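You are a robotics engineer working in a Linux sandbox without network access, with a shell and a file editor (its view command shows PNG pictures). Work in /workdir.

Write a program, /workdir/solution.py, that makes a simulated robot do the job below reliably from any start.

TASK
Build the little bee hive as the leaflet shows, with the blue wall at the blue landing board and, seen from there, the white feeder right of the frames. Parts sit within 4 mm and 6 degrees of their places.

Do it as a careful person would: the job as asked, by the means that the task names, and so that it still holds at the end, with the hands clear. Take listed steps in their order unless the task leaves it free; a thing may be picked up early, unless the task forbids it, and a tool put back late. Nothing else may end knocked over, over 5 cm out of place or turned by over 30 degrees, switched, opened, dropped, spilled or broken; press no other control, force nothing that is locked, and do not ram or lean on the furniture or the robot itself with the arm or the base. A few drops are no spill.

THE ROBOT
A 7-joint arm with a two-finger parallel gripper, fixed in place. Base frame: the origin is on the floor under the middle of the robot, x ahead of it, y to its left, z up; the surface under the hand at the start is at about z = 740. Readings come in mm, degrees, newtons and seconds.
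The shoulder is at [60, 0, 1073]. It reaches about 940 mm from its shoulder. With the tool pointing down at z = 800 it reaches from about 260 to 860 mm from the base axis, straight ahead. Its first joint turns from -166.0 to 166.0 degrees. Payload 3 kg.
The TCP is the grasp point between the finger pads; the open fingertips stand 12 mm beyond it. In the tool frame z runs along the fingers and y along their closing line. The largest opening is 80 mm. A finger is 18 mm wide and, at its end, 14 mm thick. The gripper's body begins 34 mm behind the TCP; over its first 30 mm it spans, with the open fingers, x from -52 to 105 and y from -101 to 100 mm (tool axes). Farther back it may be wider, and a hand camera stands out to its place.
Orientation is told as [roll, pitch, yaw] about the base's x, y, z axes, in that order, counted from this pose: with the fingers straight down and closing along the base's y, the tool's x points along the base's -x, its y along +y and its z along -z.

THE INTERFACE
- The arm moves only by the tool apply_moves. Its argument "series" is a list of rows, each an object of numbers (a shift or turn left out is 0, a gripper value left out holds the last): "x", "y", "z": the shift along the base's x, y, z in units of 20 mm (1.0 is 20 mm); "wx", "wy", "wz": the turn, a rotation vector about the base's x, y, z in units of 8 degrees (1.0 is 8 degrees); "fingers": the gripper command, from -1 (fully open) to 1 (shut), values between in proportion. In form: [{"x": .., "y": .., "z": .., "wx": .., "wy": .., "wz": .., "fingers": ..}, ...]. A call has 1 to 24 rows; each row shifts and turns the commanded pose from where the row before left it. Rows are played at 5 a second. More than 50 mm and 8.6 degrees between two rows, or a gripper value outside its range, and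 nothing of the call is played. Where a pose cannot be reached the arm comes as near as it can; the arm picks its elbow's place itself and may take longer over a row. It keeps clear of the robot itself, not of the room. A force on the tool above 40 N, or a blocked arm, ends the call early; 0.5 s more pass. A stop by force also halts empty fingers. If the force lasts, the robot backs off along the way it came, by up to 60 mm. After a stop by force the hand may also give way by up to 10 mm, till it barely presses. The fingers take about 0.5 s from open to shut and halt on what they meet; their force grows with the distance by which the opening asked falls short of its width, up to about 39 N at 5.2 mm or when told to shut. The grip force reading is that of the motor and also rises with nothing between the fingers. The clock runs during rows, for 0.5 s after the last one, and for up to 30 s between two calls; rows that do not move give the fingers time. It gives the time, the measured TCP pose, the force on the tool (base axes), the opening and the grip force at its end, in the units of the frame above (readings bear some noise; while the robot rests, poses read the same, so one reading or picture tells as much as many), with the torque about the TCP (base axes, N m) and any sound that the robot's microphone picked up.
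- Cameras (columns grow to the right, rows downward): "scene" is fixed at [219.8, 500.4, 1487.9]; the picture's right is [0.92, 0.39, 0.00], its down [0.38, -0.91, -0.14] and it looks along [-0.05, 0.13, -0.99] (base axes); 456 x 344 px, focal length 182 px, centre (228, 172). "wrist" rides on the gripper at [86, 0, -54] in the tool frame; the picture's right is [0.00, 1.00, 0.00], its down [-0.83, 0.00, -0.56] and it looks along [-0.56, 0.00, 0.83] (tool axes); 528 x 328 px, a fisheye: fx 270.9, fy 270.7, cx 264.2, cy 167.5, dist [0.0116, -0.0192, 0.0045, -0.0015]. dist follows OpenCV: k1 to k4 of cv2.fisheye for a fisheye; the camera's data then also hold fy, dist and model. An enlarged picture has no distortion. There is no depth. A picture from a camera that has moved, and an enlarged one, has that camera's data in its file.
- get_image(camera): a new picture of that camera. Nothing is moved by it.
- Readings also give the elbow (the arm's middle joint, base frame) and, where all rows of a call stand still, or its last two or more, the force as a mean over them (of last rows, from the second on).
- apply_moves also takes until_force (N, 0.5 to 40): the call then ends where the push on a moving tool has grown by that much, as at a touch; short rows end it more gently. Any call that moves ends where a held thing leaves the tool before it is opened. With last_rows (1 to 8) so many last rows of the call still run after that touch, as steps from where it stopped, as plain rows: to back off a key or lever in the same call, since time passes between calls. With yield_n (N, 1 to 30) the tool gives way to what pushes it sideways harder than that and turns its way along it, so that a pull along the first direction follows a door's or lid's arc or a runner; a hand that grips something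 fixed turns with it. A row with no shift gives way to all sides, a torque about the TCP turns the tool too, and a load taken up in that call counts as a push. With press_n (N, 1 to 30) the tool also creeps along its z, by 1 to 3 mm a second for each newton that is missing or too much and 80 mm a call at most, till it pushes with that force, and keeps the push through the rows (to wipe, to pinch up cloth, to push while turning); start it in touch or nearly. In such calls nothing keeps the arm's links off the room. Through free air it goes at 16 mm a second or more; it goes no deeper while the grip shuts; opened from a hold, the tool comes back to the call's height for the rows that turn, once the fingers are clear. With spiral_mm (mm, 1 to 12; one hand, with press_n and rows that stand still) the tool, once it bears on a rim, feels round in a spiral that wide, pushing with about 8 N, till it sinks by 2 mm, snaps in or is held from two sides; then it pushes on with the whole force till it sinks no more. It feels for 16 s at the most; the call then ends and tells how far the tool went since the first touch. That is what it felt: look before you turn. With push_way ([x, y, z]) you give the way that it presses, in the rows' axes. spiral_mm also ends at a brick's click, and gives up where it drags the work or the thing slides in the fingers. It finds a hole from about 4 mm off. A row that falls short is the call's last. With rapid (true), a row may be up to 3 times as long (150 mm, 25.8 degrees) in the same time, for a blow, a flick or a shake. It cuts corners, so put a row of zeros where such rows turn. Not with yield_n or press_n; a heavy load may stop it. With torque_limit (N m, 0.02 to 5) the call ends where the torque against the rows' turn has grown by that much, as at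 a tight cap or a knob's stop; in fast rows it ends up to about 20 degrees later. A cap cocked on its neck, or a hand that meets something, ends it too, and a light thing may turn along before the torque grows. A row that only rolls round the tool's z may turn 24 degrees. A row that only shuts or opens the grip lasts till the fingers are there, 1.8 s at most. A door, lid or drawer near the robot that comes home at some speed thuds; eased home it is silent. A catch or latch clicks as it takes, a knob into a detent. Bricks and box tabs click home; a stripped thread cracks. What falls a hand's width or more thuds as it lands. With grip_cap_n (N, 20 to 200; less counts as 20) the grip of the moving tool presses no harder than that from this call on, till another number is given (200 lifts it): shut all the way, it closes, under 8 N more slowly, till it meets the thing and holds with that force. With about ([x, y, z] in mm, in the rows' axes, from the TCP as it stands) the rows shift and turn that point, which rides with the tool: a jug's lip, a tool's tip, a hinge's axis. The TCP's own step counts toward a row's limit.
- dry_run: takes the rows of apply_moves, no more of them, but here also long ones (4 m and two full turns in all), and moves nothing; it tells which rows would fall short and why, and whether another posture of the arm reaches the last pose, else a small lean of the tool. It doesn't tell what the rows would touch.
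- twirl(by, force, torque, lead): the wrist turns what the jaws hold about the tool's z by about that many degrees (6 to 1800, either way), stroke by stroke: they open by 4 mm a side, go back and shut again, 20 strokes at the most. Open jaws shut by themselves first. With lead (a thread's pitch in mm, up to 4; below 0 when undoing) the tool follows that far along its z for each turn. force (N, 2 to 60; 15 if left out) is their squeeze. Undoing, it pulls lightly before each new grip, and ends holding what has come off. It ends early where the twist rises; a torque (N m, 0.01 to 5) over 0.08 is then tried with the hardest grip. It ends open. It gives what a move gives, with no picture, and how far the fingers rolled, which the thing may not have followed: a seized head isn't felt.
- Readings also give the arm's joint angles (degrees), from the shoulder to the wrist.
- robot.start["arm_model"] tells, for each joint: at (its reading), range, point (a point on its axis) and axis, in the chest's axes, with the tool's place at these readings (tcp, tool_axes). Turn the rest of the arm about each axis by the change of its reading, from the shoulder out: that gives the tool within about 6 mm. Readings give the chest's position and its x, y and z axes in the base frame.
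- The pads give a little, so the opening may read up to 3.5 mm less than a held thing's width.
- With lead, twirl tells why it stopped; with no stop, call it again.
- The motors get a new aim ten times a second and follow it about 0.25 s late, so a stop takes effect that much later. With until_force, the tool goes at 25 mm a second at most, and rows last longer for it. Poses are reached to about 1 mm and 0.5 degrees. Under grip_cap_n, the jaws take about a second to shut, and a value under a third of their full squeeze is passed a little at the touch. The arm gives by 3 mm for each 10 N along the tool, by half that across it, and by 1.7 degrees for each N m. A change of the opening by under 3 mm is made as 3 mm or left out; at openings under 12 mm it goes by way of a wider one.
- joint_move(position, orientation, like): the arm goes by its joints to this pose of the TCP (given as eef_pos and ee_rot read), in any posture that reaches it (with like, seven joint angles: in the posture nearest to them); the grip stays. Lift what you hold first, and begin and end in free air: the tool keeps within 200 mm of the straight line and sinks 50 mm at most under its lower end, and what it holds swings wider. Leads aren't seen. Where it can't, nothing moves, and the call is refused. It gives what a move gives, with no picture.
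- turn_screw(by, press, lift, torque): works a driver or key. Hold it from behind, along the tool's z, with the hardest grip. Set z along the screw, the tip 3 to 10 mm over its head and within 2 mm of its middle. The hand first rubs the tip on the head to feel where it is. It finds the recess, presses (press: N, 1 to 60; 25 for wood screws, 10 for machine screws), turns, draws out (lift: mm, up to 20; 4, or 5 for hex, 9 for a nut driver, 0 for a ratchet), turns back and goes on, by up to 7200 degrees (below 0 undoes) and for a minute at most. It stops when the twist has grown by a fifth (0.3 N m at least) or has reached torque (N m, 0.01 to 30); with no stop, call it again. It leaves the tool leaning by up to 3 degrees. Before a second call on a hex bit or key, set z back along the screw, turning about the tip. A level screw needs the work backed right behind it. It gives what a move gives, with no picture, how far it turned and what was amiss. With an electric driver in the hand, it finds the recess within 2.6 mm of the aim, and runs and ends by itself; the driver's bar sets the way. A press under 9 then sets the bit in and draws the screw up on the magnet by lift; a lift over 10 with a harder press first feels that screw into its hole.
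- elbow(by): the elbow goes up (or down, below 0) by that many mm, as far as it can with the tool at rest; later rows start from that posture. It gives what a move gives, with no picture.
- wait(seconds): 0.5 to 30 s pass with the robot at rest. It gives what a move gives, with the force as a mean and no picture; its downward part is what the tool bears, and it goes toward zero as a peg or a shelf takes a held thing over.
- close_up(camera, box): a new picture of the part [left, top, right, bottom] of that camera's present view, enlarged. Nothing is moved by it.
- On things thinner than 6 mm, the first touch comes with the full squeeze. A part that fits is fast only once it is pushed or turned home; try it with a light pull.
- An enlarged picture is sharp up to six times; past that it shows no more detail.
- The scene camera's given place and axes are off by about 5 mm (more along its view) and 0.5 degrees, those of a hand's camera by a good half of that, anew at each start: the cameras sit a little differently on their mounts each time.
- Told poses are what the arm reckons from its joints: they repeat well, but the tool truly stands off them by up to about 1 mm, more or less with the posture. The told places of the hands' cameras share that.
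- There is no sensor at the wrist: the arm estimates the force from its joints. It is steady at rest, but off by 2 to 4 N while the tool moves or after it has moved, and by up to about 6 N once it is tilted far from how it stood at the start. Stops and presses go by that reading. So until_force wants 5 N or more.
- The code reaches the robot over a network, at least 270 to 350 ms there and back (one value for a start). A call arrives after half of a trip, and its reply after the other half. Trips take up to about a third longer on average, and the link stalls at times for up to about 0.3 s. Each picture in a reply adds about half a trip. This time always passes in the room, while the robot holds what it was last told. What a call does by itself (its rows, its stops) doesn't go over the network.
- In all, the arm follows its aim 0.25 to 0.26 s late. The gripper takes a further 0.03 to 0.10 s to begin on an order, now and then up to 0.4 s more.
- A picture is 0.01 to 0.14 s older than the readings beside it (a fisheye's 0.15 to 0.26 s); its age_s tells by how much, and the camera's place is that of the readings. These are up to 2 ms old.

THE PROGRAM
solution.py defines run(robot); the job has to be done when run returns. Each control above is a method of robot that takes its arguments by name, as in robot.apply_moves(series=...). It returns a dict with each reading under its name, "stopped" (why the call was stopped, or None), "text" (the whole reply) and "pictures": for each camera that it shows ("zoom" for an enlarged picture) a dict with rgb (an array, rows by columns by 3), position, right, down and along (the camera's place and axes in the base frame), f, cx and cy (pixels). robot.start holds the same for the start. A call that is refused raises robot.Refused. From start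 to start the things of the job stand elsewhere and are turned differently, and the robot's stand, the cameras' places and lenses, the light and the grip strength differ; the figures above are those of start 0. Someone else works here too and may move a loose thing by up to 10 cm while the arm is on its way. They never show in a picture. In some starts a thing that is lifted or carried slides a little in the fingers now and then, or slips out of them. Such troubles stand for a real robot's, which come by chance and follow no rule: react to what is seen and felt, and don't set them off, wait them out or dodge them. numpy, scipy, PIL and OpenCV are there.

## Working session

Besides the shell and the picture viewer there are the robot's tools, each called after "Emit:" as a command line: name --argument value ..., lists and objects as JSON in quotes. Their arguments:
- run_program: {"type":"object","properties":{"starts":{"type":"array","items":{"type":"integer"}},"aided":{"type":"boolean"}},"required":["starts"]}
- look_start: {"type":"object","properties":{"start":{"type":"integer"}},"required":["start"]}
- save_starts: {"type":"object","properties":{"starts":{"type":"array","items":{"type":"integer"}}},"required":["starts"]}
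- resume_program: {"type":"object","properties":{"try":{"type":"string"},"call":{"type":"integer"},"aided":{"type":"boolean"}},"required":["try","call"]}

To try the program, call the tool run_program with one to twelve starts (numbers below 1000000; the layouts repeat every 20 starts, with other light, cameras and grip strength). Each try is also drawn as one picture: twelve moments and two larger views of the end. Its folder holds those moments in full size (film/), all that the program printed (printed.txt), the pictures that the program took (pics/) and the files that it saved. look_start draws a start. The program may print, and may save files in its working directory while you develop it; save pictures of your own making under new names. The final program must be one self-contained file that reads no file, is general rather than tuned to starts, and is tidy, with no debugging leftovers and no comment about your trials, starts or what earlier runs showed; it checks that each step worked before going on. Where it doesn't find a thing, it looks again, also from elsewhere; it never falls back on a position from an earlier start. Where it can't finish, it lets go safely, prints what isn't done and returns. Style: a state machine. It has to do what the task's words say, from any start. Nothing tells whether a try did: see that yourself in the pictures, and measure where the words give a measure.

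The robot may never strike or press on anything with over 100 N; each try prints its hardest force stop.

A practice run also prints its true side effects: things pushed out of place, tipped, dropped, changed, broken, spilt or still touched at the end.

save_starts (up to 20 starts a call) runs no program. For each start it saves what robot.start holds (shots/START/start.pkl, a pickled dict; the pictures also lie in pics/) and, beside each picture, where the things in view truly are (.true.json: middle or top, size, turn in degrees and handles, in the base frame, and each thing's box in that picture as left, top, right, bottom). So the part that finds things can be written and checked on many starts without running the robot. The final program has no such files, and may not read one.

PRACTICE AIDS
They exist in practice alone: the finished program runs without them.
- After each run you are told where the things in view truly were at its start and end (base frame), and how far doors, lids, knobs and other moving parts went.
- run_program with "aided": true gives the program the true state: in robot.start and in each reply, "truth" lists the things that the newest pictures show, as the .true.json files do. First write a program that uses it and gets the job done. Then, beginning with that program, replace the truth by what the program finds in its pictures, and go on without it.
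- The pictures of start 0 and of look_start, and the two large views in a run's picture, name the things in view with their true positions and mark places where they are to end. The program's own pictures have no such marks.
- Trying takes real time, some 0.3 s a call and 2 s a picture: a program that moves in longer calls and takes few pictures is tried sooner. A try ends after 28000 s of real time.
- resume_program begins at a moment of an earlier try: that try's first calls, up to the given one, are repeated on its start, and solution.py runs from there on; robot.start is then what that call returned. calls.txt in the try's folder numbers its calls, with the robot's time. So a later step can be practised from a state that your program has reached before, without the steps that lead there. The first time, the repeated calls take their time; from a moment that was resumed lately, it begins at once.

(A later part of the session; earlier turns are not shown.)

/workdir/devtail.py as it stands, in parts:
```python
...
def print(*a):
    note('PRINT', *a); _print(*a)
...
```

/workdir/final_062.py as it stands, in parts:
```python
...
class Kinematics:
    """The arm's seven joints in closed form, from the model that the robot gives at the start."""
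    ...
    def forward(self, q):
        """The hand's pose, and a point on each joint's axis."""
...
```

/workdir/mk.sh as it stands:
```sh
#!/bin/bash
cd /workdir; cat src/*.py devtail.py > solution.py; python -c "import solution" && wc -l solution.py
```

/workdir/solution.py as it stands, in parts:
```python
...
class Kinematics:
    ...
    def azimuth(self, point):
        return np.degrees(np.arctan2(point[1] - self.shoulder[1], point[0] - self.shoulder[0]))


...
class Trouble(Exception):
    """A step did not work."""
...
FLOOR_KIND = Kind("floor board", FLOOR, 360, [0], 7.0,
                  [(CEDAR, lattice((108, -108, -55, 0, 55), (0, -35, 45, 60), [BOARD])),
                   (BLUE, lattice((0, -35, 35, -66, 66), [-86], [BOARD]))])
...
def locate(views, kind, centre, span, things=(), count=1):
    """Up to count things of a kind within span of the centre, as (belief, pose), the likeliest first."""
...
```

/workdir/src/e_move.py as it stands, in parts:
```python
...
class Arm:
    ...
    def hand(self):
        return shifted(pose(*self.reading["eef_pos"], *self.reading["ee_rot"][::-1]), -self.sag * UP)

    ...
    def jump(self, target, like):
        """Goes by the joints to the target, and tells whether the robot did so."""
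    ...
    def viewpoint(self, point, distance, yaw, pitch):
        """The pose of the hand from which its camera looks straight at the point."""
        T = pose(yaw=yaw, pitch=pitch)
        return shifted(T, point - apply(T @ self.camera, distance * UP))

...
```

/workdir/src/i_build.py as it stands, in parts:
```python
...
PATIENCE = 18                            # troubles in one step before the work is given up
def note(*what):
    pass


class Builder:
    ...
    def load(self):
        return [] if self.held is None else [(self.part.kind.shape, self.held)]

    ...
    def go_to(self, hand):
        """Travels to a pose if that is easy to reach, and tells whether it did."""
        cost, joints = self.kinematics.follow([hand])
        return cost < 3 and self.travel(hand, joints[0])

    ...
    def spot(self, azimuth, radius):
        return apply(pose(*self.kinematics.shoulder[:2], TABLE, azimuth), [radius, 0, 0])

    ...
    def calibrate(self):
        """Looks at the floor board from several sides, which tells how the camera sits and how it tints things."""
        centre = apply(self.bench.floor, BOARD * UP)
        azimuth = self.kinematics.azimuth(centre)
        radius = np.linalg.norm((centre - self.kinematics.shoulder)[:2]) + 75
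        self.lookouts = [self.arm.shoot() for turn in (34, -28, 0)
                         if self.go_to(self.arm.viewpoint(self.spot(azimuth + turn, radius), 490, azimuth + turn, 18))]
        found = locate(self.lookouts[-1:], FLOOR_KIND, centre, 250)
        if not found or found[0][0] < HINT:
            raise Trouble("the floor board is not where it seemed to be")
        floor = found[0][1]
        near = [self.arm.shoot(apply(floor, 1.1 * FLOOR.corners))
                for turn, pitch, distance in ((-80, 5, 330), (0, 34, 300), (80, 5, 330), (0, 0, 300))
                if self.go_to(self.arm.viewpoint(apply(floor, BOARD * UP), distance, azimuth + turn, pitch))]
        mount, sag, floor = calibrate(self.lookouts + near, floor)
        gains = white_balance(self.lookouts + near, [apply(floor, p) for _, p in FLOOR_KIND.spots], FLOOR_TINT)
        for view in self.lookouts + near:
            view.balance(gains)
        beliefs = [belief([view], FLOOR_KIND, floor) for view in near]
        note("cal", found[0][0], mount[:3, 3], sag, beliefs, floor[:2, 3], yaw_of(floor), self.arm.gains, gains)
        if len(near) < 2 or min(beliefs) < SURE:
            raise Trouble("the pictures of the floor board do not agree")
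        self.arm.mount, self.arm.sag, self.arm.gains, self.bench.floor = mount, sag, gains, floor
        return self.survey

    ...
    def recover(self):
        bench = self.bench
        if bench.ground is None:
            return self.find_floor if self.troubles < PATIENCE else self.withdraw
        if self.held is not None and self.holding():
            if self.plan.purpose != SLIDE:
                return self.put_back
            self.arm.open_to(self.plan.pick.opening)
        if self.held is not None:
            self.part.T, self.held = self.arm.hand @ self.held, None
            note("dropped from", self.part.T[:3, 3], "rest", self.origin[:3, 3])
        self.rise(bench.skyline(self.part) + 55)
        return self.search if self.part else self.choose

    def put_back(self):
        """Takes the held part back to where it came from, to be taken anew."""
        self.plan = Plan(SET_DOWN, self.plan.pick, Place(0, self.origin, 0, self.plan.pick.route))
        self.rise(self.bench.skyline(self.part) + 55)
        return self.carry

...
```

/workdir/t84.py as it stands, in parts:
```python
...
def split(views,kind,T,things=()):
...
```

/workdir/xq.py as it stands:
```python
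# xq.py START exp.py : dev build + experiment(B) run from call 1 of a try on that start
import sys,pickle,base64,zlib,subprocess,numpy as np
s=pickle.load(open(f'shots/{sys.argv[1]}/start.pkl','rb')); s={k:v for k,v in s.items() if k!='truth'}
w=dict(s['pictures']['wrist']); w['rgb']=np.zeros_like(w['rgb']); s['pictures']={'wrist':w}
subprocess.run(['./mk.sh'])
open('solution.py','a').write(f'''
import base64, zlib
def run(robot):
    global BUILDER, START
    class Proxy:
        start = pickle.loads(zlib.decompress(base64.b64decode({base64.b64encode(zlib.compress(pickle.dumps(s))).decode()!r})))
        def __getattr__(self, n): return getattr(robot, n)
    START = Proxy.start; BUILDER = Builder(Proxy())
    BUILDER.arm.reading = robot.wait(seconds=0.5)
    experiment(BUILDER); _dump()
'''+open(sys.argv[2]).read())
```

View /workdir/runs/063_start254/film.png

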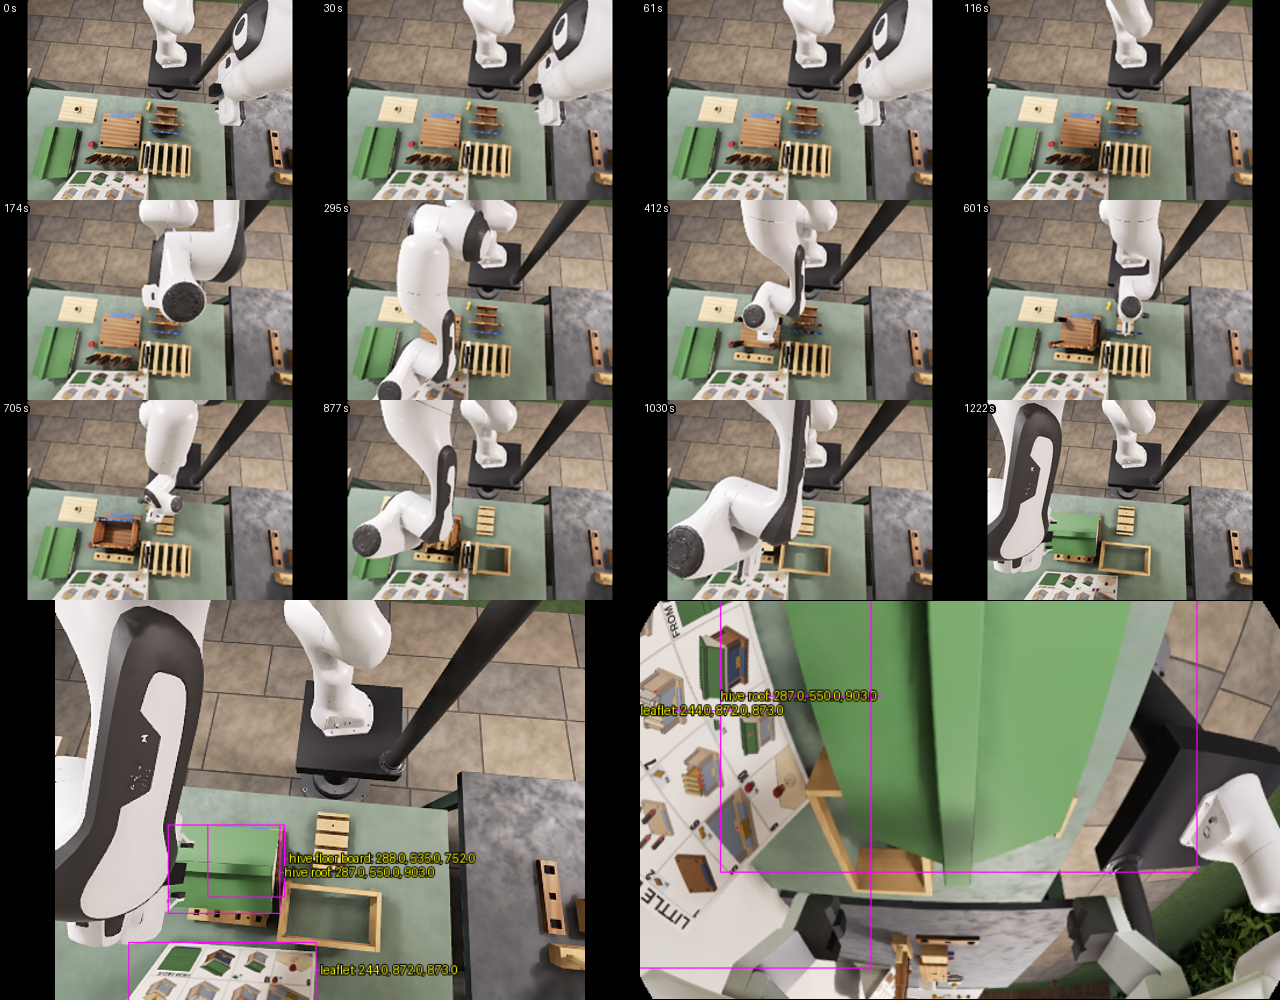

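```bash
cd /workdir && cat runs/067_start254/notes.txt | cut -c1-330 | head -12; python - <<'E'
import pickle,glob,numpy as np
for p in sorted(glob.glob('shots/*/start.pkl'),key=lambda s:int(s.split('/')[1])):
    s=pickle.load(open(p,'rb'))
    n=int(p.split('/')[1])
    e=np.array(s['eef_pos']); az=np.degrees(np.arctan2(e[1],e[0]-60))
    if az>108 or n in (0,254,1058): print(n,np.round(e),round(az),np.round(s['joint angles']),s['elbow'],np.round(s['pictures']['scene']['position']) if 'scene' in s['pictures'] else None)
E
```

```text
0 STATE start
3 refused it found no way there; nothing moved [-147.1,375.1,1091.2] [54.,-41.3,55.4,136.2,34.5,73.6,90.3] [-78.95,404.99,1090.81] [-0.03,-0.,-9.86] [44.,-41.3,55.4,136.2,34.5,73.6,90.3]
8 refused it found no way there; nothing moved [-146.6,374.1,1090.7] [54.1,-41.1,55.3,136.2,34.3,73.7,90.4] [-146.96,374.99,1059.04] [-8.14,5.87,-0.28] [54.,-31.3,55.4,136.2,34.5,73.6,90.3]
8 refused it found no way there; nothing moved [-146.6,374.1,1090.7] [54.1,-41.1,55.3,136.2,34.3,73.7,90.4] [-92.84,395.69,1133.78] [3.51,5.56,-7.21] [54.,-41.3,45.4,136.2,34.5,73.6,90.3]
14 refused it found no way there; nothing moved [-146.8,374.3,1091.2] [54.3,-41.4,55.2,136.4,34.5,73.4,90.4] [-95.58,336.21,1024.47] [-8.18,-2.03,-5.16] [54.,-41.3,55.4,146.2,34.5,73.6,90.3]
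0 [ -34.  462. 1045.] 102 [ 52. -17.  47. 135.  15.  57.  90.] [-11.0, 7.0, 1392.0] [ 220.  500. 1488.]
2 [ -92.  379. 1046.] 112 [103. -23.   8. 146.   4.  56. 109.] [60.0, -49.0, 1396.0] [ 220.  502. 1488.]
254 [-147.  375. 1091.] 119 [ 54. -41.  55. 136.  34.  74.  90.] [-96.9, -100.2, 1341.1] [  50.  499. 1488.]
1000 [-165.  526. 1024.] 113 [125.   7. -12. 117.   2.  56. 112.] [6.1, 105.8, 1376.9] [  50.  501. 1488.]
1054 [-142.  464. 1053.] 114 [ 82.  -7.  31. 128.   4.  58. 110.] [23.0, 38.1, 1394.9] [ 219.  501. 1488.]
1058 [-141.  359. 1027.] 119 [ 55. -42.  60. 145.  40.  65.  88.] [-103.1, -105.9, 1335.3] [ 219.  501. 1488.]
```

```bash
cd /workdir && python - <<'E'
import pickle,numpy as np,importlib.util
np.set_printoptions(suppress=True,precision=0,linewidth=200)
import final_062 as S
for n in (254,1058):
    s=pickle.load(open(f'shots/{n}/start.pkl','rb'))
    K=S.Kinematics(s); print(K.low,K.high)
    q=np.array(s['joint angles'],float)
    def show(q):
        T,p=K.forward(q); print(q,'el',p[3],'wr',p[4],'fl',p[6],'tcp',T[:3,3],'z',np.round(T[:3,2]*10))
    for q4 in (136,110,85,60,35):
        r=q.copy(); r[3]=q4; show(r)
    for t in (0.25,.5,.75,1):
        u=r+t*(np.array([0,-40,0,35,0,q[5],q[6]])-r); show(u)
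    for q4 in (60,85,110,136):
        u[3]=q4; show(u)
E
```

```text
[-164.  -99. -164.    6. -164.  -33. -209.] [164.  99. 164. 174. 164. 179. 119.]
[ 54. -41.  55. 136.  34.  74.  90.] el [ -97. -100. 1341.] wr [-147.  287. 1299.] fl [-148.  375. 1192.] tcp [-148.  375. 1092.] z [ 0. -0. 10.]
[ 54. -41.  55. 110.  34.  74.  90.] el [ -97. -100. 1341.] wr [-237.  251. 1447.] fl [-271.  368. 1380.] tcp [-283.  403. 1287.] z [ 1. -4.  9.]
[ 54. -41.  55.  85.  34.  74.  90.] el [ -97. -100. 1341.] wr [-297.  149. 1569.] fl [-363.  270. 1549.] tcp [-392.  331. 1476.] z [ 3. -6.  7.]
[ 54. -41.  55.  60.  34.  74.  90.] el [ -97. -100. 1341.] wr [-320.    1. 1648.] fl [-411.  101. 1675.] tcp [-462.  174. 1629.] z [ 5. -7.  5.]
[ 54. -41.  55.  35.  34.  74.  90.] el [ -97. -100. 1341.] wr [-301. -167. 1670.] fl [-408. -107. 1734.] tcp [-478.  -37. 1718.] z [ 7. -7.  2.]
[ 40. -41.  42.  35.  26.  74.  90.] el [ -98.  -63. 1352.] wr [-278.  -84. 1700.] fl [-334.    9. 1786.] tcp [-358.  106. 1791.] z [  2. -10.  -0.]
[ 27. -41.  28.  35.  17.  74.  90.] el [ -91.  -34. 1360.] wr [-242.  -31. 1723.] fl [-239.   59. 1828.] tcp [-207.  151. 1849.] z [-3. -9. -2.]
[ 14. -40.  14.  35.   9.  74.  90.] el [ -84.  -14. 1366.] wr [-210.   -7. 1737.] fl [-161.   48. 1854.] tcp [ -85.  104. 1887.] z [-8. -6. -3.]
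[  0. -40.   0.  35.   0.  74.  90.] el [ -80.    0. 1368.] wr [-195.   -0. 1743.] fl [-128.   -0. 1864.] tcp [ -35.   -0. 1901.] z [-9.  0. -4.]
[  0. -40.   0.  60.   0.  74.  90.] el [ -80.    0. 1368.] wr [ -26.   -0. 1757.] fl [  86.   -0. 1838.] tcp [ 186.   -0. 1832.] z [-10.   0.   1.]
[  0. -40.   0.  85.   0.  74.  90.] el [ -80.    0. 1368.] wr [ 133.   -0. 1698.] fl [ 269.   -0. 1724.] tcp [ 357.   -0. 1676.] z [-9.  0.  5.]
[  0. -40.   0. 110.   0.  74.  90.] el [ -80.    0. 1368.] wr [ 253.   -0. 1577.] fl [ 387.   -0. 1543.] tcp [ 446.   -0. 1462.] z [-6.  0.  8.]
[  0. -40.   0. 136.   0.  74.  90.] el [ -80.    0. 1368.] wr [ 311.   -0. 1410.] fl [ 416.   -0. 1321.] tcp [ 434.   -0. 1222.] z [-2.  0. 10.]
[-164.  -99. -164.    6. -164.  -33. -209.] [164.  99. 164. 174. 164. 179. 119.]
[ 55. -42.  60. 136.  40.  65.  88.] el [-103. -106. 1335.] wr [-180.  275. 1281.] fl [-190.  375. 1185.] tcp [-194.  386. 1086.] z [ 0. -1. 10.]
[ 55. -42.  60. 110.  40.  65.  88.] el [-103. -106. 1335.] wr [-275.  235. 1424.] fl [-322.  354. 1371.] tcp [-344.  396. 1283.] z [ 2. -4.  9.]
[ 55. -42.  60.  85.  40.  65.  88.] el [-103. -106. 1335.] wr [-334.  132. 1546.] fl [-414.  245. 1539.] tcp [-457.  305. 1472.] z [ 4. -6.  7.]
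[ 55. -42.  60.  60.  40.  65.  88.] el [-103. -106. 1335.] wr [-350.  -17. 1628.] fl [-453.   67. 1665.] tcp [-518.  132. 1625.] z [ 7. -6.  4.]
[ 55. -42.  60.  35.  40.  65.  88.] el [-103. -106. 1335.] wr [-319. -182. 1655.] fl [-432. -144. 1724.] tcp [-516.  -89. 1713.] z [ 8. -5.  1.]
[ 41. -42.  45.  35.  30.  65.  88.] el [-104.  -65. 1348.] wr [-295.  -88. 1690.] fl [-365.  -12. 1784.] tcp [-404.   79. 1795.] z [ 4. -9. -1.]
[ 27. -41.  30.  35.  20.  65.  88.] el [ -95.  -34. 1358.] wr [-253.  -29. 1718.] fl [-267.   50. 1831.] tcp [-249.  143. 1862.] z [-2. -9. -3.]
[ 14. -40.  15.  35.  10.  65.  88.] el [ -86.  -13. 1365.] wr [-215.   -4. 1736.] fl [-183.   46. 1861.] tcp [-116.  104. 1906.] z [-7. -6. -5.]
[  0. -40.   0.  35.   0.  65.  88.] el [ -80.    0. 1368.] wr [-196.   -0. 1743.] fl [-146.    0. 1873.] tcp [ -59.   -0. 1922.] z [-9.  0. -5.]
[  0. -40.   0.  60.   0.  65.  88.] el [ -80.    0. 1368.] wr [ -26.   -0. 1757.] fl [  73.   -0. 1853.] tcp [ 173.   -0. 1862.] z [-10.   0.  -1.]
[  0. -40.   0.  85.   0.  65.  88.] el [ -80.    0. 1368.] wr [ 133.   -0. 1698.] fl [ 264.   -0. 1743.] tcp [ 358.   -0. 1708.] z [-9. -0.  3.]
[  0. -40.   0. 110.   0.  65.  88.] el [ -80.    0. 1368.] wr [ 253.   -0. 1577.] fl [ 390.   -0. 1563.] tcp [ 461.   -0. 1491.] z [-7. -0.  7.]
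[  0. -40.   0. 136.   0.  65.  88.] el [ -80.    0. 1368.] wr [ 310.   -0. 1410.] fl [ 428.    0. 1337.] tcp [ 460.   -0. 1242.] z [-3. -0.  9.]
```

```bash
cd /workdir && python - <<'E'
import pickle,numpy as np,cv2
ims=[]
for n in (254,1058,0,2):
    s=pickle.load(open(f'shots/{n}/start.pkl','rb'))
    p=s['pictures']['scene']; ims.append(cv2.resize(p['rgb'],None,fx=1.5,fy=1.5,interpolation=cv2.INTER_CUBIC)); print(n,{k:np.round(v,2) for k,v in p.items() if k in('position','right','down','along')})
cv2.imwrite('pics/m.png',np.vstack([np.hstack(ims[:2]),np.hstack(ims[2:])])[...,::-1])
E
```

```text
254 {'position': array([  50.1,  499.2, 1487.9]), 'right': array([-1.  , -0.09,  0.  ]), 'down': array([-0.09,  0.97, -0.23]), 'along': array([ 0.02, -0.23, -0.97])}
1058 {'position': array([ 218.9,  500.6, 1488. ]), 'right': array([0.44, 0.9 , 0.  ]), 'down': array([ 0.84, -0.41, -0.34]), 'along': array([-0.3 ,  0.15, -0.94])}
0 {'position': array([ 219.8,  500.4, 1487.9]), 'right': array([0.92, 0.39, 0.  ]), 'down': array([ 0.38, -0.91, -0.14]), 'along': array([-0.05,  0.13, -0.99])}
2 {'position': array([ 219.6,  501.5, 1488.2]), 'right': array([0.97, 0.23, 0.  ]), 'down': array([ 0.21, -0.89, -0.41]), 'along': array([-0.1 ,  0.4 , -0.91])}
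```

View /workdir/pics/m.png

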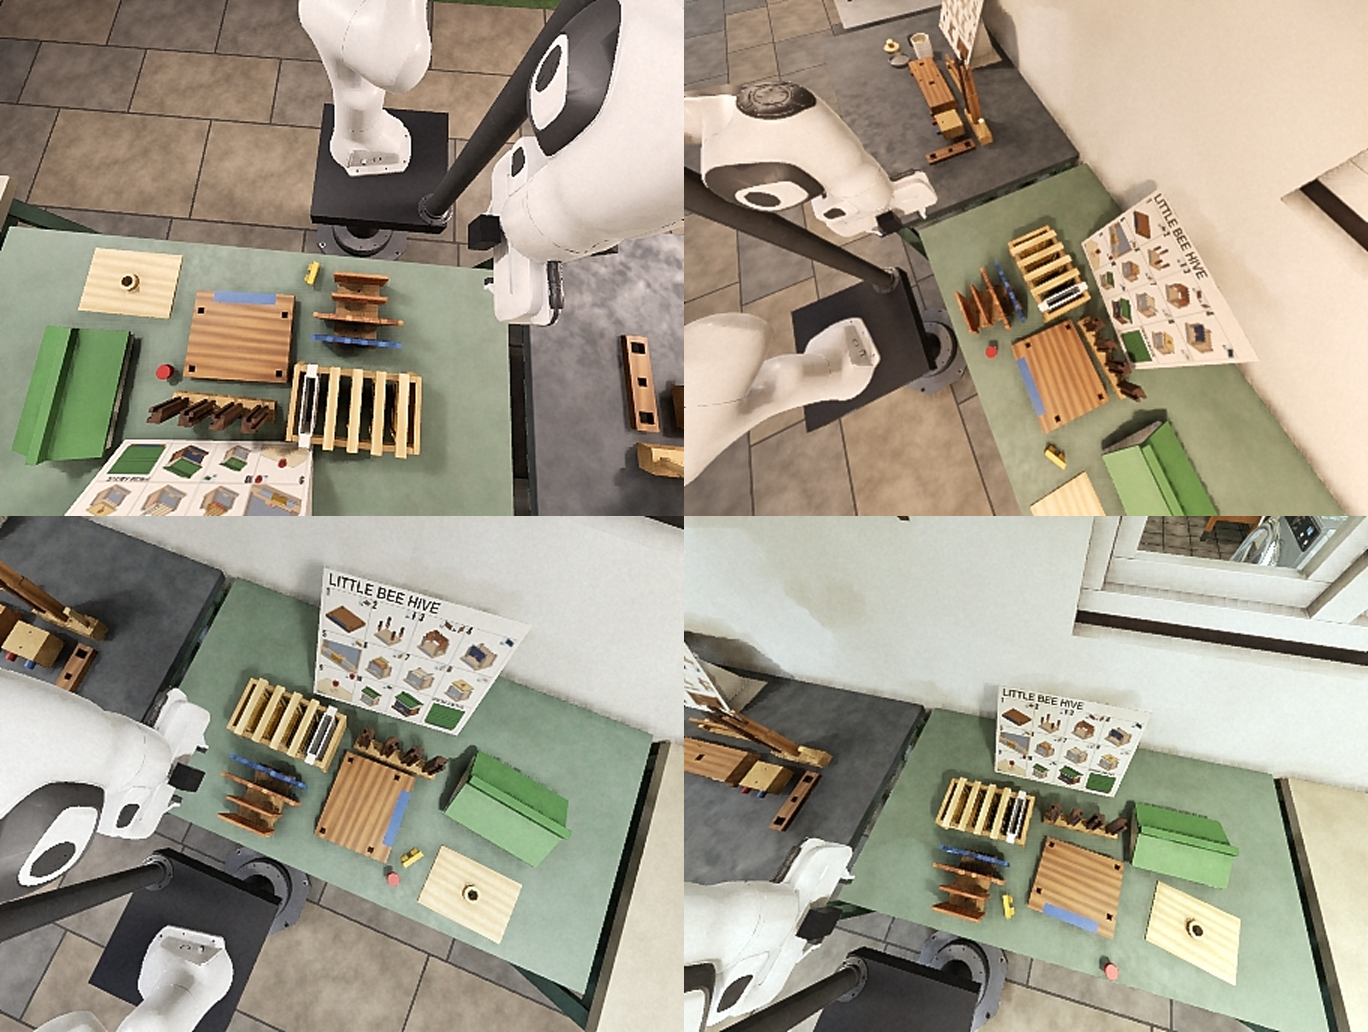

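```bash
cd /workdir && cat > x_hook.py <<'E'
def experiment(B):
    arm, K = B.arm, B.kinematics
    def go(goal):
        q0 = arm.joints; n = int(np.ceil(np.abs(goal - q0).max() / 18))
        for q in np.linspace(q0, goal, n + 1)[1:]:
            ok = arm.jump(K.forward(q)[0], q)
            _print(np.round(q), ok, np.round(arm.joints), np.round(arm.hand[:3, 3]), arm.reading['t'])
    q = arm.joints; q[3] = 35; go(q)
    q[[0, 2, 4]] = 0; go(q)
    q[3] = 130; go(q)
    _print(B.go_to(arm.viewpoint(B.spot(60, 560), 490, 60, 18)))
    B.robot.get_image(camera='wrist')
E
python xq.py 254 x_hook.py
```

```text
2227 solution.py
```

Emit:
resume_program --try "063_start254" --call 1

```text
start 254: the program ran to its end; ended at 28 s after 19 calls; force stops 0; side effects: none; picture: runs/068_start254/film.png
truly, at the start (base frame, mm): hive floor board middle [288.0, 535.0, 752.0], turned 2.0 degrees; corner post middle [210.0, 693.0, 807.0], turned 0.0 degrees; corner post middle [270.0, 693.0, 807.0], turned 90.0 degrees; corner post middle [330.0, 693.0, 807.0], turned 0.0 degrees; corner post middle [390.0, 693.0, 807.0], turned 90.0 degrees; end wall middle [20.0, 384.0, 798.0], turned 0.0 degrees; end wall middle [20.0, 430.0, 798.0], turned 0.0 degrees; notched wall middle [20.0, 476.0, 798.0], turned 0.0 degrees; entrance wall middle [20.0, 522.0, 798.0], turned 0.0 degrees; comb frame middle [-84.0, 653.0, 796.0], turned 0.0 degrees; comb frame middle [-37.0, 653.0, 796.0], turned 0.0 degrees; comb frame middle [10.0, 653.0, 796.0], turned 0.0 degrees; comb frame middle [57.0, 653.0, 796.0], turned 0.0 degrees; syrup feeder middle [104.0, 653.0, 798.0], turned 0.0 degrees; entrance block middle [140.0, 372.0, 752.0], turned -100.0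 degrees; crown board middle [586.0, 436.0, 751.0], turned 0.0 degrees
truly, at the end (base frame, mm): hive floor board middle [288.0, 535.0, 752.0], turned 2.0 degrees; corner post middle [210.0, 693.0, 807.0], turned 0.0 degrees; corner post middle [270.0, 693.0, 807.0], turned 90.0 degrees; corner post middle [330.0, 693.0, 807.0], turned 0.0 degrees; corner post middle [390.0, 693.0, 807.0], turned 90.0 degrees; end wall middle [20.0, 384.0, 798.0], turned 0.0 degrees; end wall middle [20.0, 430.0, 798.0], turned 0.0 degrees; notched wall middle [20.0, 476.0, 798.0], turned 0.0 degrees; entrance wall middle [20.0, 522.0, 798.0], turned 0.0 degrees; comb frame middle [-84.0, 653.0, 796.0], turned 0.0 degrees; comb frame middle [-37.0, 653.0, 796.0], turned 0.0 degrees; comb frame middle [10.0, 653.0, 796.0], turned 0.0 degrees; comb frame middle [57.0, 653.0, 796.0], turned 0.0 degrees; syrup feeder middle [104.0, 653.0, 798.0], turned 0.0 degrees; entrance block middle [140.0, 372.0, 752.0], turned -100.0 degrees; crown board middle [586.0, 436.0, 751.0], turned 0.0 degrees
[ 54. -41.  55. 119.  34.  74.  90.] True [ 54. -41.  55. 119.  34.  73.  91.] [-236.  406. 1216.] 4.1
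[ 54. -41.  55. 102.  34.  74.  90.] False [ 54. -41.  55. 119.  34.  73.  91.] [-236.  406. 1216.] 4.1
[ 54. -41.  55.  86.  34.  74.  90.] False [ 54. -41.  55. 119.  34.  73.  91.] [-236.  406. 1216.] 4.1
[ 54. -41.  55.  69.  34.  74.  90.] True [ 54. -41.  56.  68.  35.  74.  90.] [-443.  237. 1581.] 7.3
[ 54. -41.  55.  52.  34.  74.  90.] True [ 54. -41.  55.  52.  34.  73.  90.] [-473.  109. 1666.] 8.8
[ 54. -41.  55.  35.  34.  74.  90.] True [ 54. -41.  56.  34.  34.  74.  90.] [-477.  -38. 1718.] 10.2
[ 40. -41.  42.  34.  25.  74.  90.] True [ 42. -40.  44.  35.  22.  73.  91.] [-360.  104. 1790.] 11.6
[ 27. -41.  28.  35.  17.  74.  90.] True [ 30. -40.  31.  36.  11.  73.  92.] [-214.  148. 1848.] 13.0
[ 13. -41.  14.  35.   8.  74.  90.] True [ 15. -42.  15.  36.   6.  73.  91.] [ -98.  101. 1885.] 14.4
[  0. -41.   0.  35.   0.  74.  90.] True [  3. -42.   2.  36.  -5.  73.  92.] [ -53.   -0. 1898.] 15.9
[  2. -42.   2.  52.  -4.  73.  91.] True [  2. -42.   2.  53.  -4.  73.  92.] [  91.    8. 1868.] 17.5
[  2. -42.   2.  68.  -3.  73.  91.] True [  2. -42.   2.  68.  -4.  73.  91.] [ 222.   12. 1800.] 18.9
[  1. -42.   1.  83.  -3.  73.  91.] True [  1. -42.   1.  84.  -3.  73.  91.] [ 329.   12. 1699.] 20.4
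[  1. -42.   1.  99.  -2.  73.  91.] True [  1. -42.   1.  99.  -1.  73.  90.] [ 404.    9. 1574.] 21.8
[  0. -41.   0. 114.  -1.  74.  91.] True [ -0. -42.   1. 115.  -0.  73.  90.] [ 443.    3. 1431.] 23.2
[  0. -41.   0. 130.   0.  74.  90.] True [ -1. -41.   1. 130.   1.  73.  90.] [ 443.    0. 1286.] 24.7
True
```

```bash
cd /workdir && python - <<'E'
import re
p='src/i_build.py'; s=open(p).read()
old='''        if bench.ground is None:
            return self.find_floor if self.troubles < PATIENCE else self.withdraw
'''
new='''        if bench.ground is None:
            return self.come_round if self.troubles < PATIENCE else self.withdraw
'''
assert old in s; s=s.replace(old,new)
old='''    def put_back(self):
'''
new='''    def come_round(self):
        """Frees an arm that the camera's mast keeps from the table: forearm up, shoulder round, forearm down."""
        arm = self.arm
        if self.kinematics.azimuth(arm.hand[:3, 3]) > 100:
            for joints, angles in (([3], [35]), ([0, 1, 2, 4], [0, -40, 0, 0]), ([3], [130])):
                goal = arm.joints
                goal[joints] = angles
                for q in np.linspace(arm.joints, goal, 7)[1:]:
                    arm.jump(self.kinematics.forward(q)[0], q)
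                note("round", arm.joints)
        return self.find_floor

    def put_back(self):
'''
assert old in s; s=s.replace(old,new)
old='''        found = locate(self.lookouts[-1:], FLOOR_KIND, centre, 250)
'''
new='''        if not self.lookouts:
            raise Trouble("the arm does not get over the table")
        found = locate(self.lookouts[-1:], FLOOR_KIND, centre, 250)
'''
assert old in s; s=s.replace(old,new)
open(p,'w').write(s)
E
./mk.sh && echo "Builder.survey = lambda self: None" >> solution.py && python -c "import solution"
```

```text
2241 solution.py
```

Emit:
run_program --starts '[254,1058,1000,1054]'

```text
start 254: the program ran to its end; ended at 64 s after 48 calls; force stops 0; side effects: none; picture: runs/069_start254/film.png
truly, at the start (base frame, mm): hive floor board middle [288.0, 535.0, 752.0], turned 2.0 degrees; corner post middle [210.0, 693.0, 807.0], turned 0.0 degrees; corner post middle [270.0, 693.0, 807.0], turned 90.0 degrees; corner post middle [330.0, 693.0, 807.0], turned 0.0 degrees; corner post middle [390.0, 693.0, 807.0], turned 90.0 degrees; end wall middle [20.0, 384.0, 798.0], turned 0.0 degrees; end wall middle [20.0, 430.0, 798.0], turned 0.0 degrees; notched wall middle [20.0, 476.0, 798.0], turned 0.0 degrees; entrance wall middle [20.0, 522.0, 798.0], turned 0.0 degrees; comb frame middle [-84.0, 653.0, 796.0], turned 0.0 degrees; comb frame middle [-37.0, 653.0, 796.0], turned 0.0 degrees; comb frame middle [10.0, 653.0, 796.0], turned 0.0 degrees; comb frame middle [57.0, 653.0, 796.0], turned 0.0 degrees; syrup feeder middle [104.0, 653.0, 798.0], turned 0.0 degrees; entrance block middle [140.0, 372.0, 752.0], turned -100.0 degrees; crown board middle [586.0, 436.0, 751.0], turned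 0.0 degrees
truly, at the end (base frame, mm): hive floor board middle [288.0, 535.0, 752.0], turned 2.0 degrees; corner post middle [210.0, 693.0, 807.0], turned 0.0 degrees; corner post middle [270.0, 693.0, 807.0], turned 90.0 degrees; corner post middle [330.0, 693.0, 807.0], turned 0.0 degrees; corner post middle [390.0, 693.0, 807.0], turned 90.0 degrees; end wall middle [20.0, 384.0, 798.0], turned 0.0 degrees; end wall middle [20.0, 430.0, 798.0], turned 0.0 degrees; notched wall middle [20.0, 476.0, 798.0], turned 0.0 degrees; entrance wall middle [20.0, 522.0, 798.0], turned 0.0 degrees; comb frame middle [-84.0, 653.0, 796.0], turned 0.0 degrees; comb frame middle [-37.0, 653.0, 796.0], turned 0.0 degrees; comb frame middle [10.0, 653.0, 796.0], turned 0.0 degrees; comb frame middle [57.0, 653.0, 796.0], turned 0.0 degrees; syrup feeder middle [104.0, 653.0, 798.0], turned 0.0 degrees; entrance block middle [140.0, 372.0, 752.0], turned -100.0 degrees; crown board middle [586.0, 436.0, 751.0], turned 0.0 degrees
post: the arm does not get over the table
t=64 cpu=6 shots=9

start 1058: the program ran to its end; ended at 72 s after 49 calls; force stops 0; side effects: none; picture: runs/069_start1058/film.png
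truly, at the start (base frame, mm): hive floor board middle [330.0, 551.0, 752.0], turned -3.0 degrees; corner post middle [260.0, 693.0, 807.0], turned 0.0 degrees; corner post middle [320.0, 693.0, 807.0], turned 90.0 degrees; corner post middle [380.0, 693.0, 807.0], turned 0.0 degrees; corner post middle [440.0, 693.0, 807.0], turned 90.0 degrees; end wall middle [70.0, 384.0, 798.0], turned 0.0 degrees; end wall middle [70.0, 430.0, 798.0], turned 0.0 degrees; notched wall middle [70.0, 476.0, 798.0], turned 0.0 degrees; entrance wall middle [70.0, 522.0, 798.0], turned 0.0 degrees; comb frame middle [-34.0, 653.0, 796.0], turned 0.0 degrees; comb frame middle [13.0, 653.0, 796.0], turned 0.0 degrees; comb frame middle [60.0, 653.0, 796.0], turned 0.0 degrees; comb frame middle [107.0, 653.0, 796.0], turned 0.0 degrees; syrup feeder middle [154.0, 653.0, 798.0], turned 0.0 degrees; entrance block middle [498.0, 452.0, 752.0], turned 30.0 degrees; crown board middle [676.0, 423.0, 751.0], turned 0.0 degrees
truly, at the end (base frame, mm): hive floor board middle [330.0, 551.0, 752.0], turned -3.0 degrees; corner post middle [260.0, 693.0, 807.0], turned 0.0 degrees; corner post middle [320.0, 693.0, 807.0], turned 90.0 degrees; corner post middle [380.0, 693.0, 807.0], turned 0.0 degrees; corner post middle [440.0, 693.0, 807.0], turned 90.0 degrees; end wall middle [70.0, 384.0, 798.0], turned 0.0 degrees; end wall middle [70.0, 430.0, 798.0], turned 0.0 degrees; notched wall middle [70.0, 476.0, 798.0], turned 0.0 degrees; entrance wall middle [70.0, 522.0, 798.0], turned 0.0 degrees; comb frame middle [-34.0, 653.0, 796.0], turned 0.0 degrees; comb frame middle [13.0, 653.0, 796.0], turned 0.0 degrees; comb frame middle [60.0, 653.0, 796.0], turned 0.0 degrees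; comb frame middle [107.0, 653.0, 796.0], turned 0.0 degrees; syrup feeder middle [154.0, 653.0, 798.0], turned 0.0 degrees; entrance block middle [498.0, 452.0, 752.0], turned 30.0 degrees; crown board middle [676.0, 423.0, 751.0], turned 0.0 degrees
post: the arm does not get over the table
t=71 cpu=7 shots=9

start 1000: the program ran to its end; ended at 31 s after 17 calls; force stops 0; side effects: none; picture: runs/069_start1000/film.png
truly, at the start (base frame, mm): hive floor board middle [274.0, 540.0, 752.0], turned 91.0 degrees; corner post middle [210.0, 693.0, 807.0], turned 0.0 degrees; corner post middle [270.0, 693.0, 807.0], turned 90.0 degrees; corner post middle [330.0, 693.0, 807.0], turned 0.0 degrees; corner post middle [390.0, 693.0, 807.0], turned 90.0 degrees; end wall middle [20.0, 384.0, 798.0], turned 0.0 degrees; end wall middle [20.0, 430.0, 798.0], turned 0.0 degrees; notched wall middle [20.0, 476.0, 798.0], turned 0.0 degrees; entrance wall middle [20.0, 522.0, 798.0], turned 0.0 degrees; comb frame middle [-84.0, 653.0, 796.0], turned 0.0 degrees; comb frame middle [-37.0, 653.0, 796.0], turned 0.0 degrees; comb frame middle [10.0, 653.0, 796.0], turned 0.0 degrees; comb frame middle [57.0, 653.0, 796.0], turned 0.0 degrees; syrup feeder middle [104.0, 653.0, 798.0], turned 0.0 degrees; entrance block middle [432.0, 463.0, 752.0], turned 56.0 degrees; crown board middle [607.0, 436.0, 751.0], turned -4.0 degrees
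truly, at the end (base frame, mm): hive floor board middle [274.0, 540.0, 752.0], turned 91.0 degrees; corner post middle [210.0, 693.0, 807.0], turned 0.0 degrees; corner post middle [270.0, 693.0, 807.0], turned 90.0 degrees; corner post middle [330.0, 693.0, 807.0], turned 0.0 degrees; corner post middle [390.0, 693.0, 807.0], turned 90.0 degrees; end wall middle [20.0, 384.0, 798.0], turned 0.0 degrees; end wall middle [20.0, 430.0, 798.0], turned 0.0 degrees; notched wall middle [20.0, 476.0, 798.0], turned 0.0 degrees; entrance wall middle [20.0, 522.0, 798.0], turned 0.0 degrees; comb frame middle [-84.0, 653.0, 796.0], turned 0.0 degrees; comb frame middle [-37.0, 653.0, 796.0], turned 0.0 degrees; comb frame middle [10.0, 653.0, 796.0], turned 0.0 degrees; comb frame middle [57.0, 653.0, 796.0], turned 0.0 degrees; syrup feeder middle [104.0, 653.0, 798.0], turned 0.0 degrees; entrance block middle [432.0, 463.0, 752.0], turned 56.0 degrees; crown board middle [607.0, 436.0, 751.0], turned -4.0 degrees
t=30 cpu=3 shots=8

start 1054: the program ran to its end; ended at 30 s after 17 calls; force stops 0; side effects: none; picture: runs/069_start1054/film.png
truly, at the start (base frame, mm): hive floor board middle [288.0, 535.0, 752.0], turned 2.0 degrees; corner post middle [210.0, 693.0, 807.0], turned 0.0 degrees; corner post middle [270.0, 693.0, 807.0], turned 90.0 degrees; corner post middle [330.0, 693.0, 807.0], turned 0.0 degrees; corner post middle [390.0, 693.0, 807.0], turned 90.0 degrees; end wall middle [20.0, 384.0, 798.0], turned 0.0 degrees; end wall middle [20.0, 430.0, 798.0], turned 0.0 degrees; notched wall middle [20.0, 476.0, 798.0], turned 0.0 degrees; entrance wall middle [20.0, 522.0, 798.0], turned 0.0 degrees; comb frame middle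 [-84.0, 653.0, 796.0], turned 0.0 degrees; comb frame middle [-37.0, 653.0, 796.0], turned 0.0 degrees; comb frame middle [10.0, 653.0, 796.0], turned 0.0 degrees; comb frame middle [57.0, 653.0, 796.0], turned 0.0 degrees; syrup feeder middle [104.0, 653.0, 798.0], turned 0.0 degrees; entrance block middle [140.0, 372.0, 752.0], turned -100.0 degrees; crown board middle [586.0, 436.0, 751.0], turned 0.0 degrees
truly, at the end (base frame, mm): hive floor board middle [288.0, 535.0, 752.0], turned 2.0 degrees; corner post middle [210.0, 693.0, 807.0], turned 0.0 degrees; corner post middle [270.0, 693.0, 807.0], turned 90.0 degrees; corner post middle [330.0, 693.0, 807.0], turned 0.0 degrees; corner post middle [390.0, 693.0, 807.0], turned 90.0 degrees; end wall middle [20.0, 384.0, 798.0], turned 0.0 degrees; end wall middle [20.0, 430.0, 798.0], turned 0.0 degrees; notched wall middle [20.0, 476.0, 798.0], turned 0.0 degrees; entrance wall middle [20.0, 522.0, 798.0], turned 0.0 degrees; comb frame middle [-84.0, 653.0, 796.0], turned 0.0 degrees; comb frame middle [-37.0, 653.0, 796.0], turned 0.0 degrees; comb frame middle [10.0, 653.0, 796.0], turned 0.0 degrees; comb frame middle [57.0, 653.0, 796.0], turned 0.0 degrees; syrup feeder middle [104.0, 653.0, 798.0], turned 0.0 degrees; entrance block middle [140.0, 372.0, 752.0], turned -100.0 degrees; crown board middle [586.0, 436.0, 751.0], turned 0.0 degrees
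t=30 cpu=3 shots=8
```

```bash
cd /workdir && for s in 254 1058 1000; do echo == $s; cut -c1-150 runs/069_start$s/notes.txt | grep -v "shot" | awk '!/refused/||n++<3' | head -40; grep -c refused runs/069_start$s/notes.txt; done
```

```text
== 254
0 STATE start
0 STATE find_floor
1 floor 0.88 [283.7,534.85]
1 STATE calibrate
1 refused it found no way there; nothing moved [-147.1,375.1,1091.2] [54.,-41.3,55.4,136.2,34.5,73.6,90.3] [-53.12,571.57,1131.49] [-0.,18.,101.3] [10
1 refused it found no way there; nothing moved [-147.1,375.1,1091.2] [54.,-41.3,55.4,136.2,34.5,73.6,90.3] [-53.12,571.57,1131.49] [-0.,18.,101.3] [54
1 refused it found no way there; nothing moved [-147.1,375.1,1091.2] [54.,-41.3,55.4,136.2,34.5,73.6,90.3] [511.56,368.22,1131.49] [0.,18.,39.3] [43.5
1 PRINT post: the arm does not get over the table
1 STATE recover
1 STATE come_round
16 round [53.9,-41.,56.1,34.7,33.7,73.6,90.6]
24 round [2.5,-39.6,1.9,33.9,-3.8,74.1,91.3]
33 round [2.3,-39.6,2.1,130.1,-3.8,74.1,91.]
33 STATE find_floor
34 floor 0.88 [283.76,534.94]
34 STATE calibrate
34 leg [55.09,-7.16,-0.35,113.05,-0.79,87.19,45.]
64 cal 0.91 [-0.01,-1.3,-3.43] 1.06 [0.91,0.91,0.88,0.91] [289.36,535.3] 2.08 [0.98,1.,1.02] [1.03,1.01,0.96]
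64 STATE <lambda>
7
== 1058
0 STATE start
0 STATE find_floor
1 floor 0.83 [336.14,546.08]
1 STATE calibrate
1 refused it found no way there; nothing moved [-141.,359.,1026.7] [54.7,-42.,60.3,144.7,39.7,65.4,88.2] [-17.51,610.75,1131.39] [0.,18.,97.17] [93.97
1 refused it found no way there; nothing moved [-141.,359.,1026.7] [54.7,-42.,60.3,144.7,39.7,65.4,88.2] [-17.51,610.75,1131.39] [0.,18.,97.17] [54.7,
1 leg [40.77,6.14,31.09,115.78,18.,77.,44.6]
1 refused it found no way there; nothing moved [-141.,359.,1026.7] [54.7,-42.,60.3,144.7,39.7,65.4,88.2] [163.75,499.52,1039.49] [-0.05,26.88,20.7] [4
1 PRINT post: the arm does not get over the table
1 STATE recover
1 STATE come_round
20 round [55.3,-41.2,62.2,35.,37.1,65.1,88.8]
29 round [1.8,-40.1,1.5,35.3,-3.2,65.,89.7]
38 round [0.5,-40.1,2.4,130.,-2.4,65.,89.2]
38 STATE find_floor
39 floor 0.82 [336.15,546.04]
39 STATE calibrate
39 leg [48.1,-3.37,4.3,109.09,-1.53,85.48,45.1]
71 cal 0.9 [-1.71,1.02,2.89] 0.72 [0.91,0.91,0.9,0.9] [329.47,550.17] -3.17 [0.98,0.98,1.03] [0.98,1.,1.02]
71 STATE <lambda>
7
== 1000
0 STATE start
0 STATE find_floor
1 floor 0.9 [270.32,545.56]
1 STATE calibrate
30 cal 0.9 [-1.07,0.06,0.56] 1.53 [0.91,0.91,0.83,0.9] [274.7,540.41] 91.26 [1.07,0.99,0.94] [1.09,0.99,0.92]
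30 STATE <lambda>
0
```

View /workdir/runs/069_start1058/film.png

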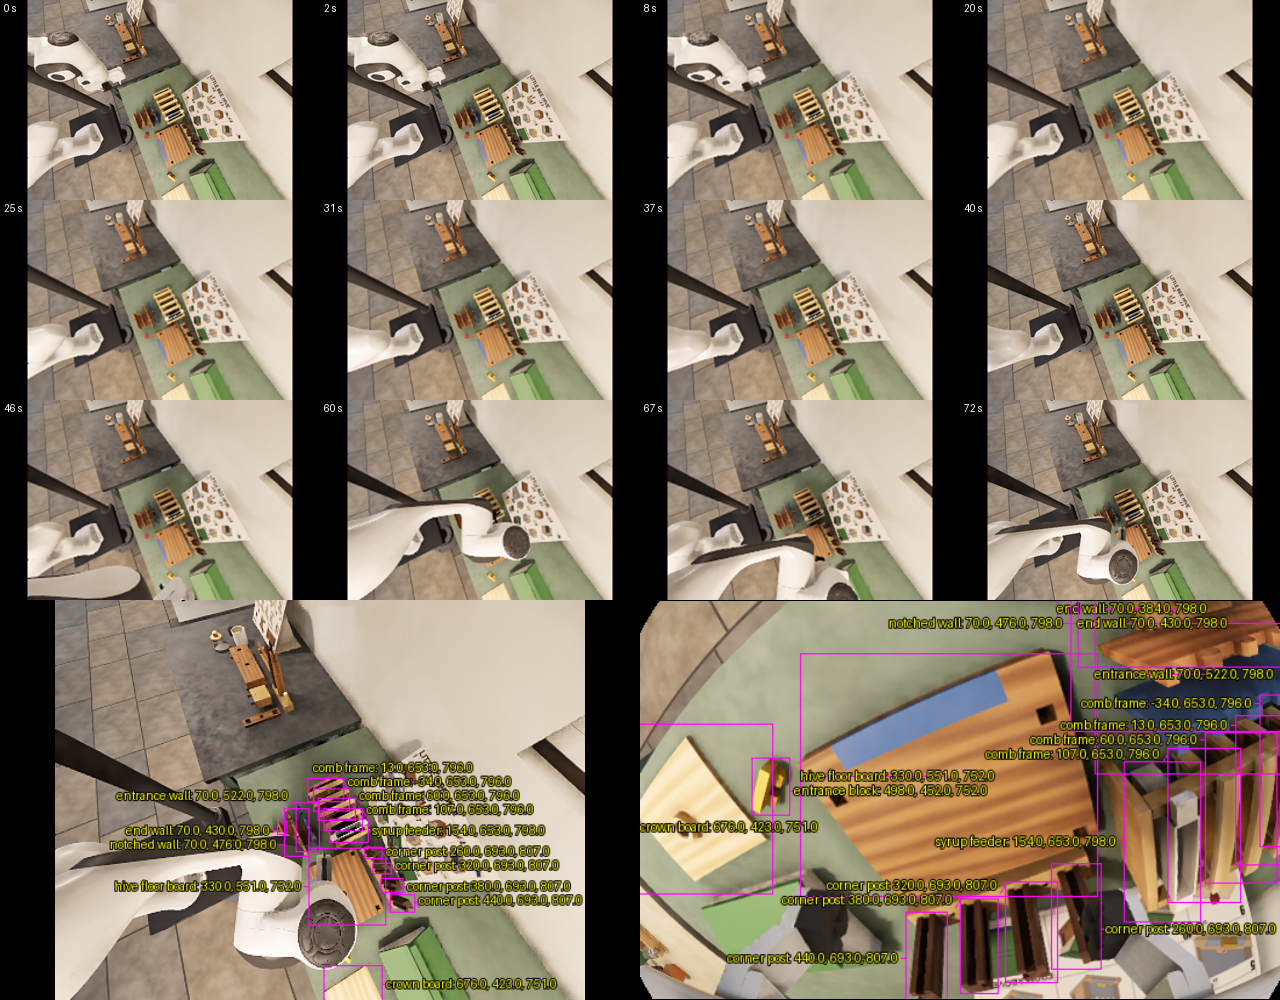

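```bash
cd /workdir && ls runs | cut -d_ -f1 | uniq -c | tr '\n' ' '; echo; for d in runs/0[3-6]*; do if [ -f $d/printed.txt ]; then l=$(grep -iE "left the tool|slipped|Not done" $d/printed.txt | sed -E 's/: the arm was stopped.*left the tool.*/ DROP/; s/: it slipped out of the fingers/ SLIP/' | tr '\n' ';' | cut -c1-170); [ -n "$l" ] && echo "$(basename $d) $l"; fi; done
```

```text
      1 002       1 003       1 004       1 005       1 006      10 007      12 008       1 009       3 010       6 011       3 012       1 013       4 014       1 015       1 016       1 017       3 018       4 019      12 020       1 021       4 022       1 023       1 024      12 025       1 026       1 027       1 028       1 029       1 030      12 031       1 032       1 033      12 034       1 035      12 036       1 037       1 038       1 039       1 040       1 041       1 042       1 043      12 044       1 046       1 050       1 051       1 052       1 053       1 054      12 055       1 057       1 058       1 060       3 062      12 063       1 065       1 066       1 067       1 068       4 069 
031_start111 feeder DROP;
031_start114 crown board DROP;crown board DROP;
031_start115 post DROP;
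031_start116 entrance block DROP;entrance block DROP;entrance block DROP;Not done: entrance block, frame, frame, frame, frame, feeder, crown board, plug, roof;
032_start116 Not done: entrance block, frame, frame, frame, frame, feeder, crown board, plug, roof;
033_start116 roof DROP;
034_start200 end wall DROP;crown board DROP;
034_start201 Not done: frame, feeder, crown board, plug, roof;
034_start207 frame DROP;
034_start208 entrance block DROP;crown board DROP;
034_start209 frame DROP;
034_start210 end wall DROP;
034_start211 blue wall DROP;frame DROP;
036_start212 post DROP;Not done: post, notched wall, end wall, end wall, blue wall, entrance block, frame, frame, frame, frame, feeder, crown board, plug, roof;
036_start213 post DROP;
036_start215 end wall DROP;frame DROP;crown board DROP;
038_start212 post DROP;post DROP;feeder DROP;
039_start212 post DROP;post DROP;Not done: post, notched wall, end wall, end wall, blue wall, entrance block, frame, frame, frame, frame, feeder, crown board, plug, roof;
040_start110 Not done: post, post, post, notched wall, end wall, end wall, blue wall, entrance block, frame, frame, frame, frame, feeder, crown board, plug, roof;
041_start114 Not done: post, notched wall, end wall, end wall, blue wall, entrance block, frame, frame, frame, frame, feeder, crown board, plug, roof;
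042_start110 plug DROP;Not done: plug;
043_start110 Not done: plug;
044_start225 frame DROP;
044_start229 blue wall DROP;entrance block DROP;roof DROP;
044_start232 Not done: frame, frame, feeder, crown board, plug, roof;
044_start235 feeder DROP;
044_start236 frame DROP;
054_start115 roof DROP;
055_start237 plug DROP;plug DROP;plug DROP;Not done: plug, roof;
055_start241 frame SLIP;
055_start242 entrance block DROP;frame DROP;feeder DROP;
055_start244 end wall DROP;
055_start246 post DROP;
062_start244 frame DROP;frame DROP;crown board DROP;
063_start249 post DROP;blue wall DROP;frame DROP;
063_start250 frame DROP;
063_start254 notched wall DROP;
063_start255 plug DROP;Not done: plug, roof;
```

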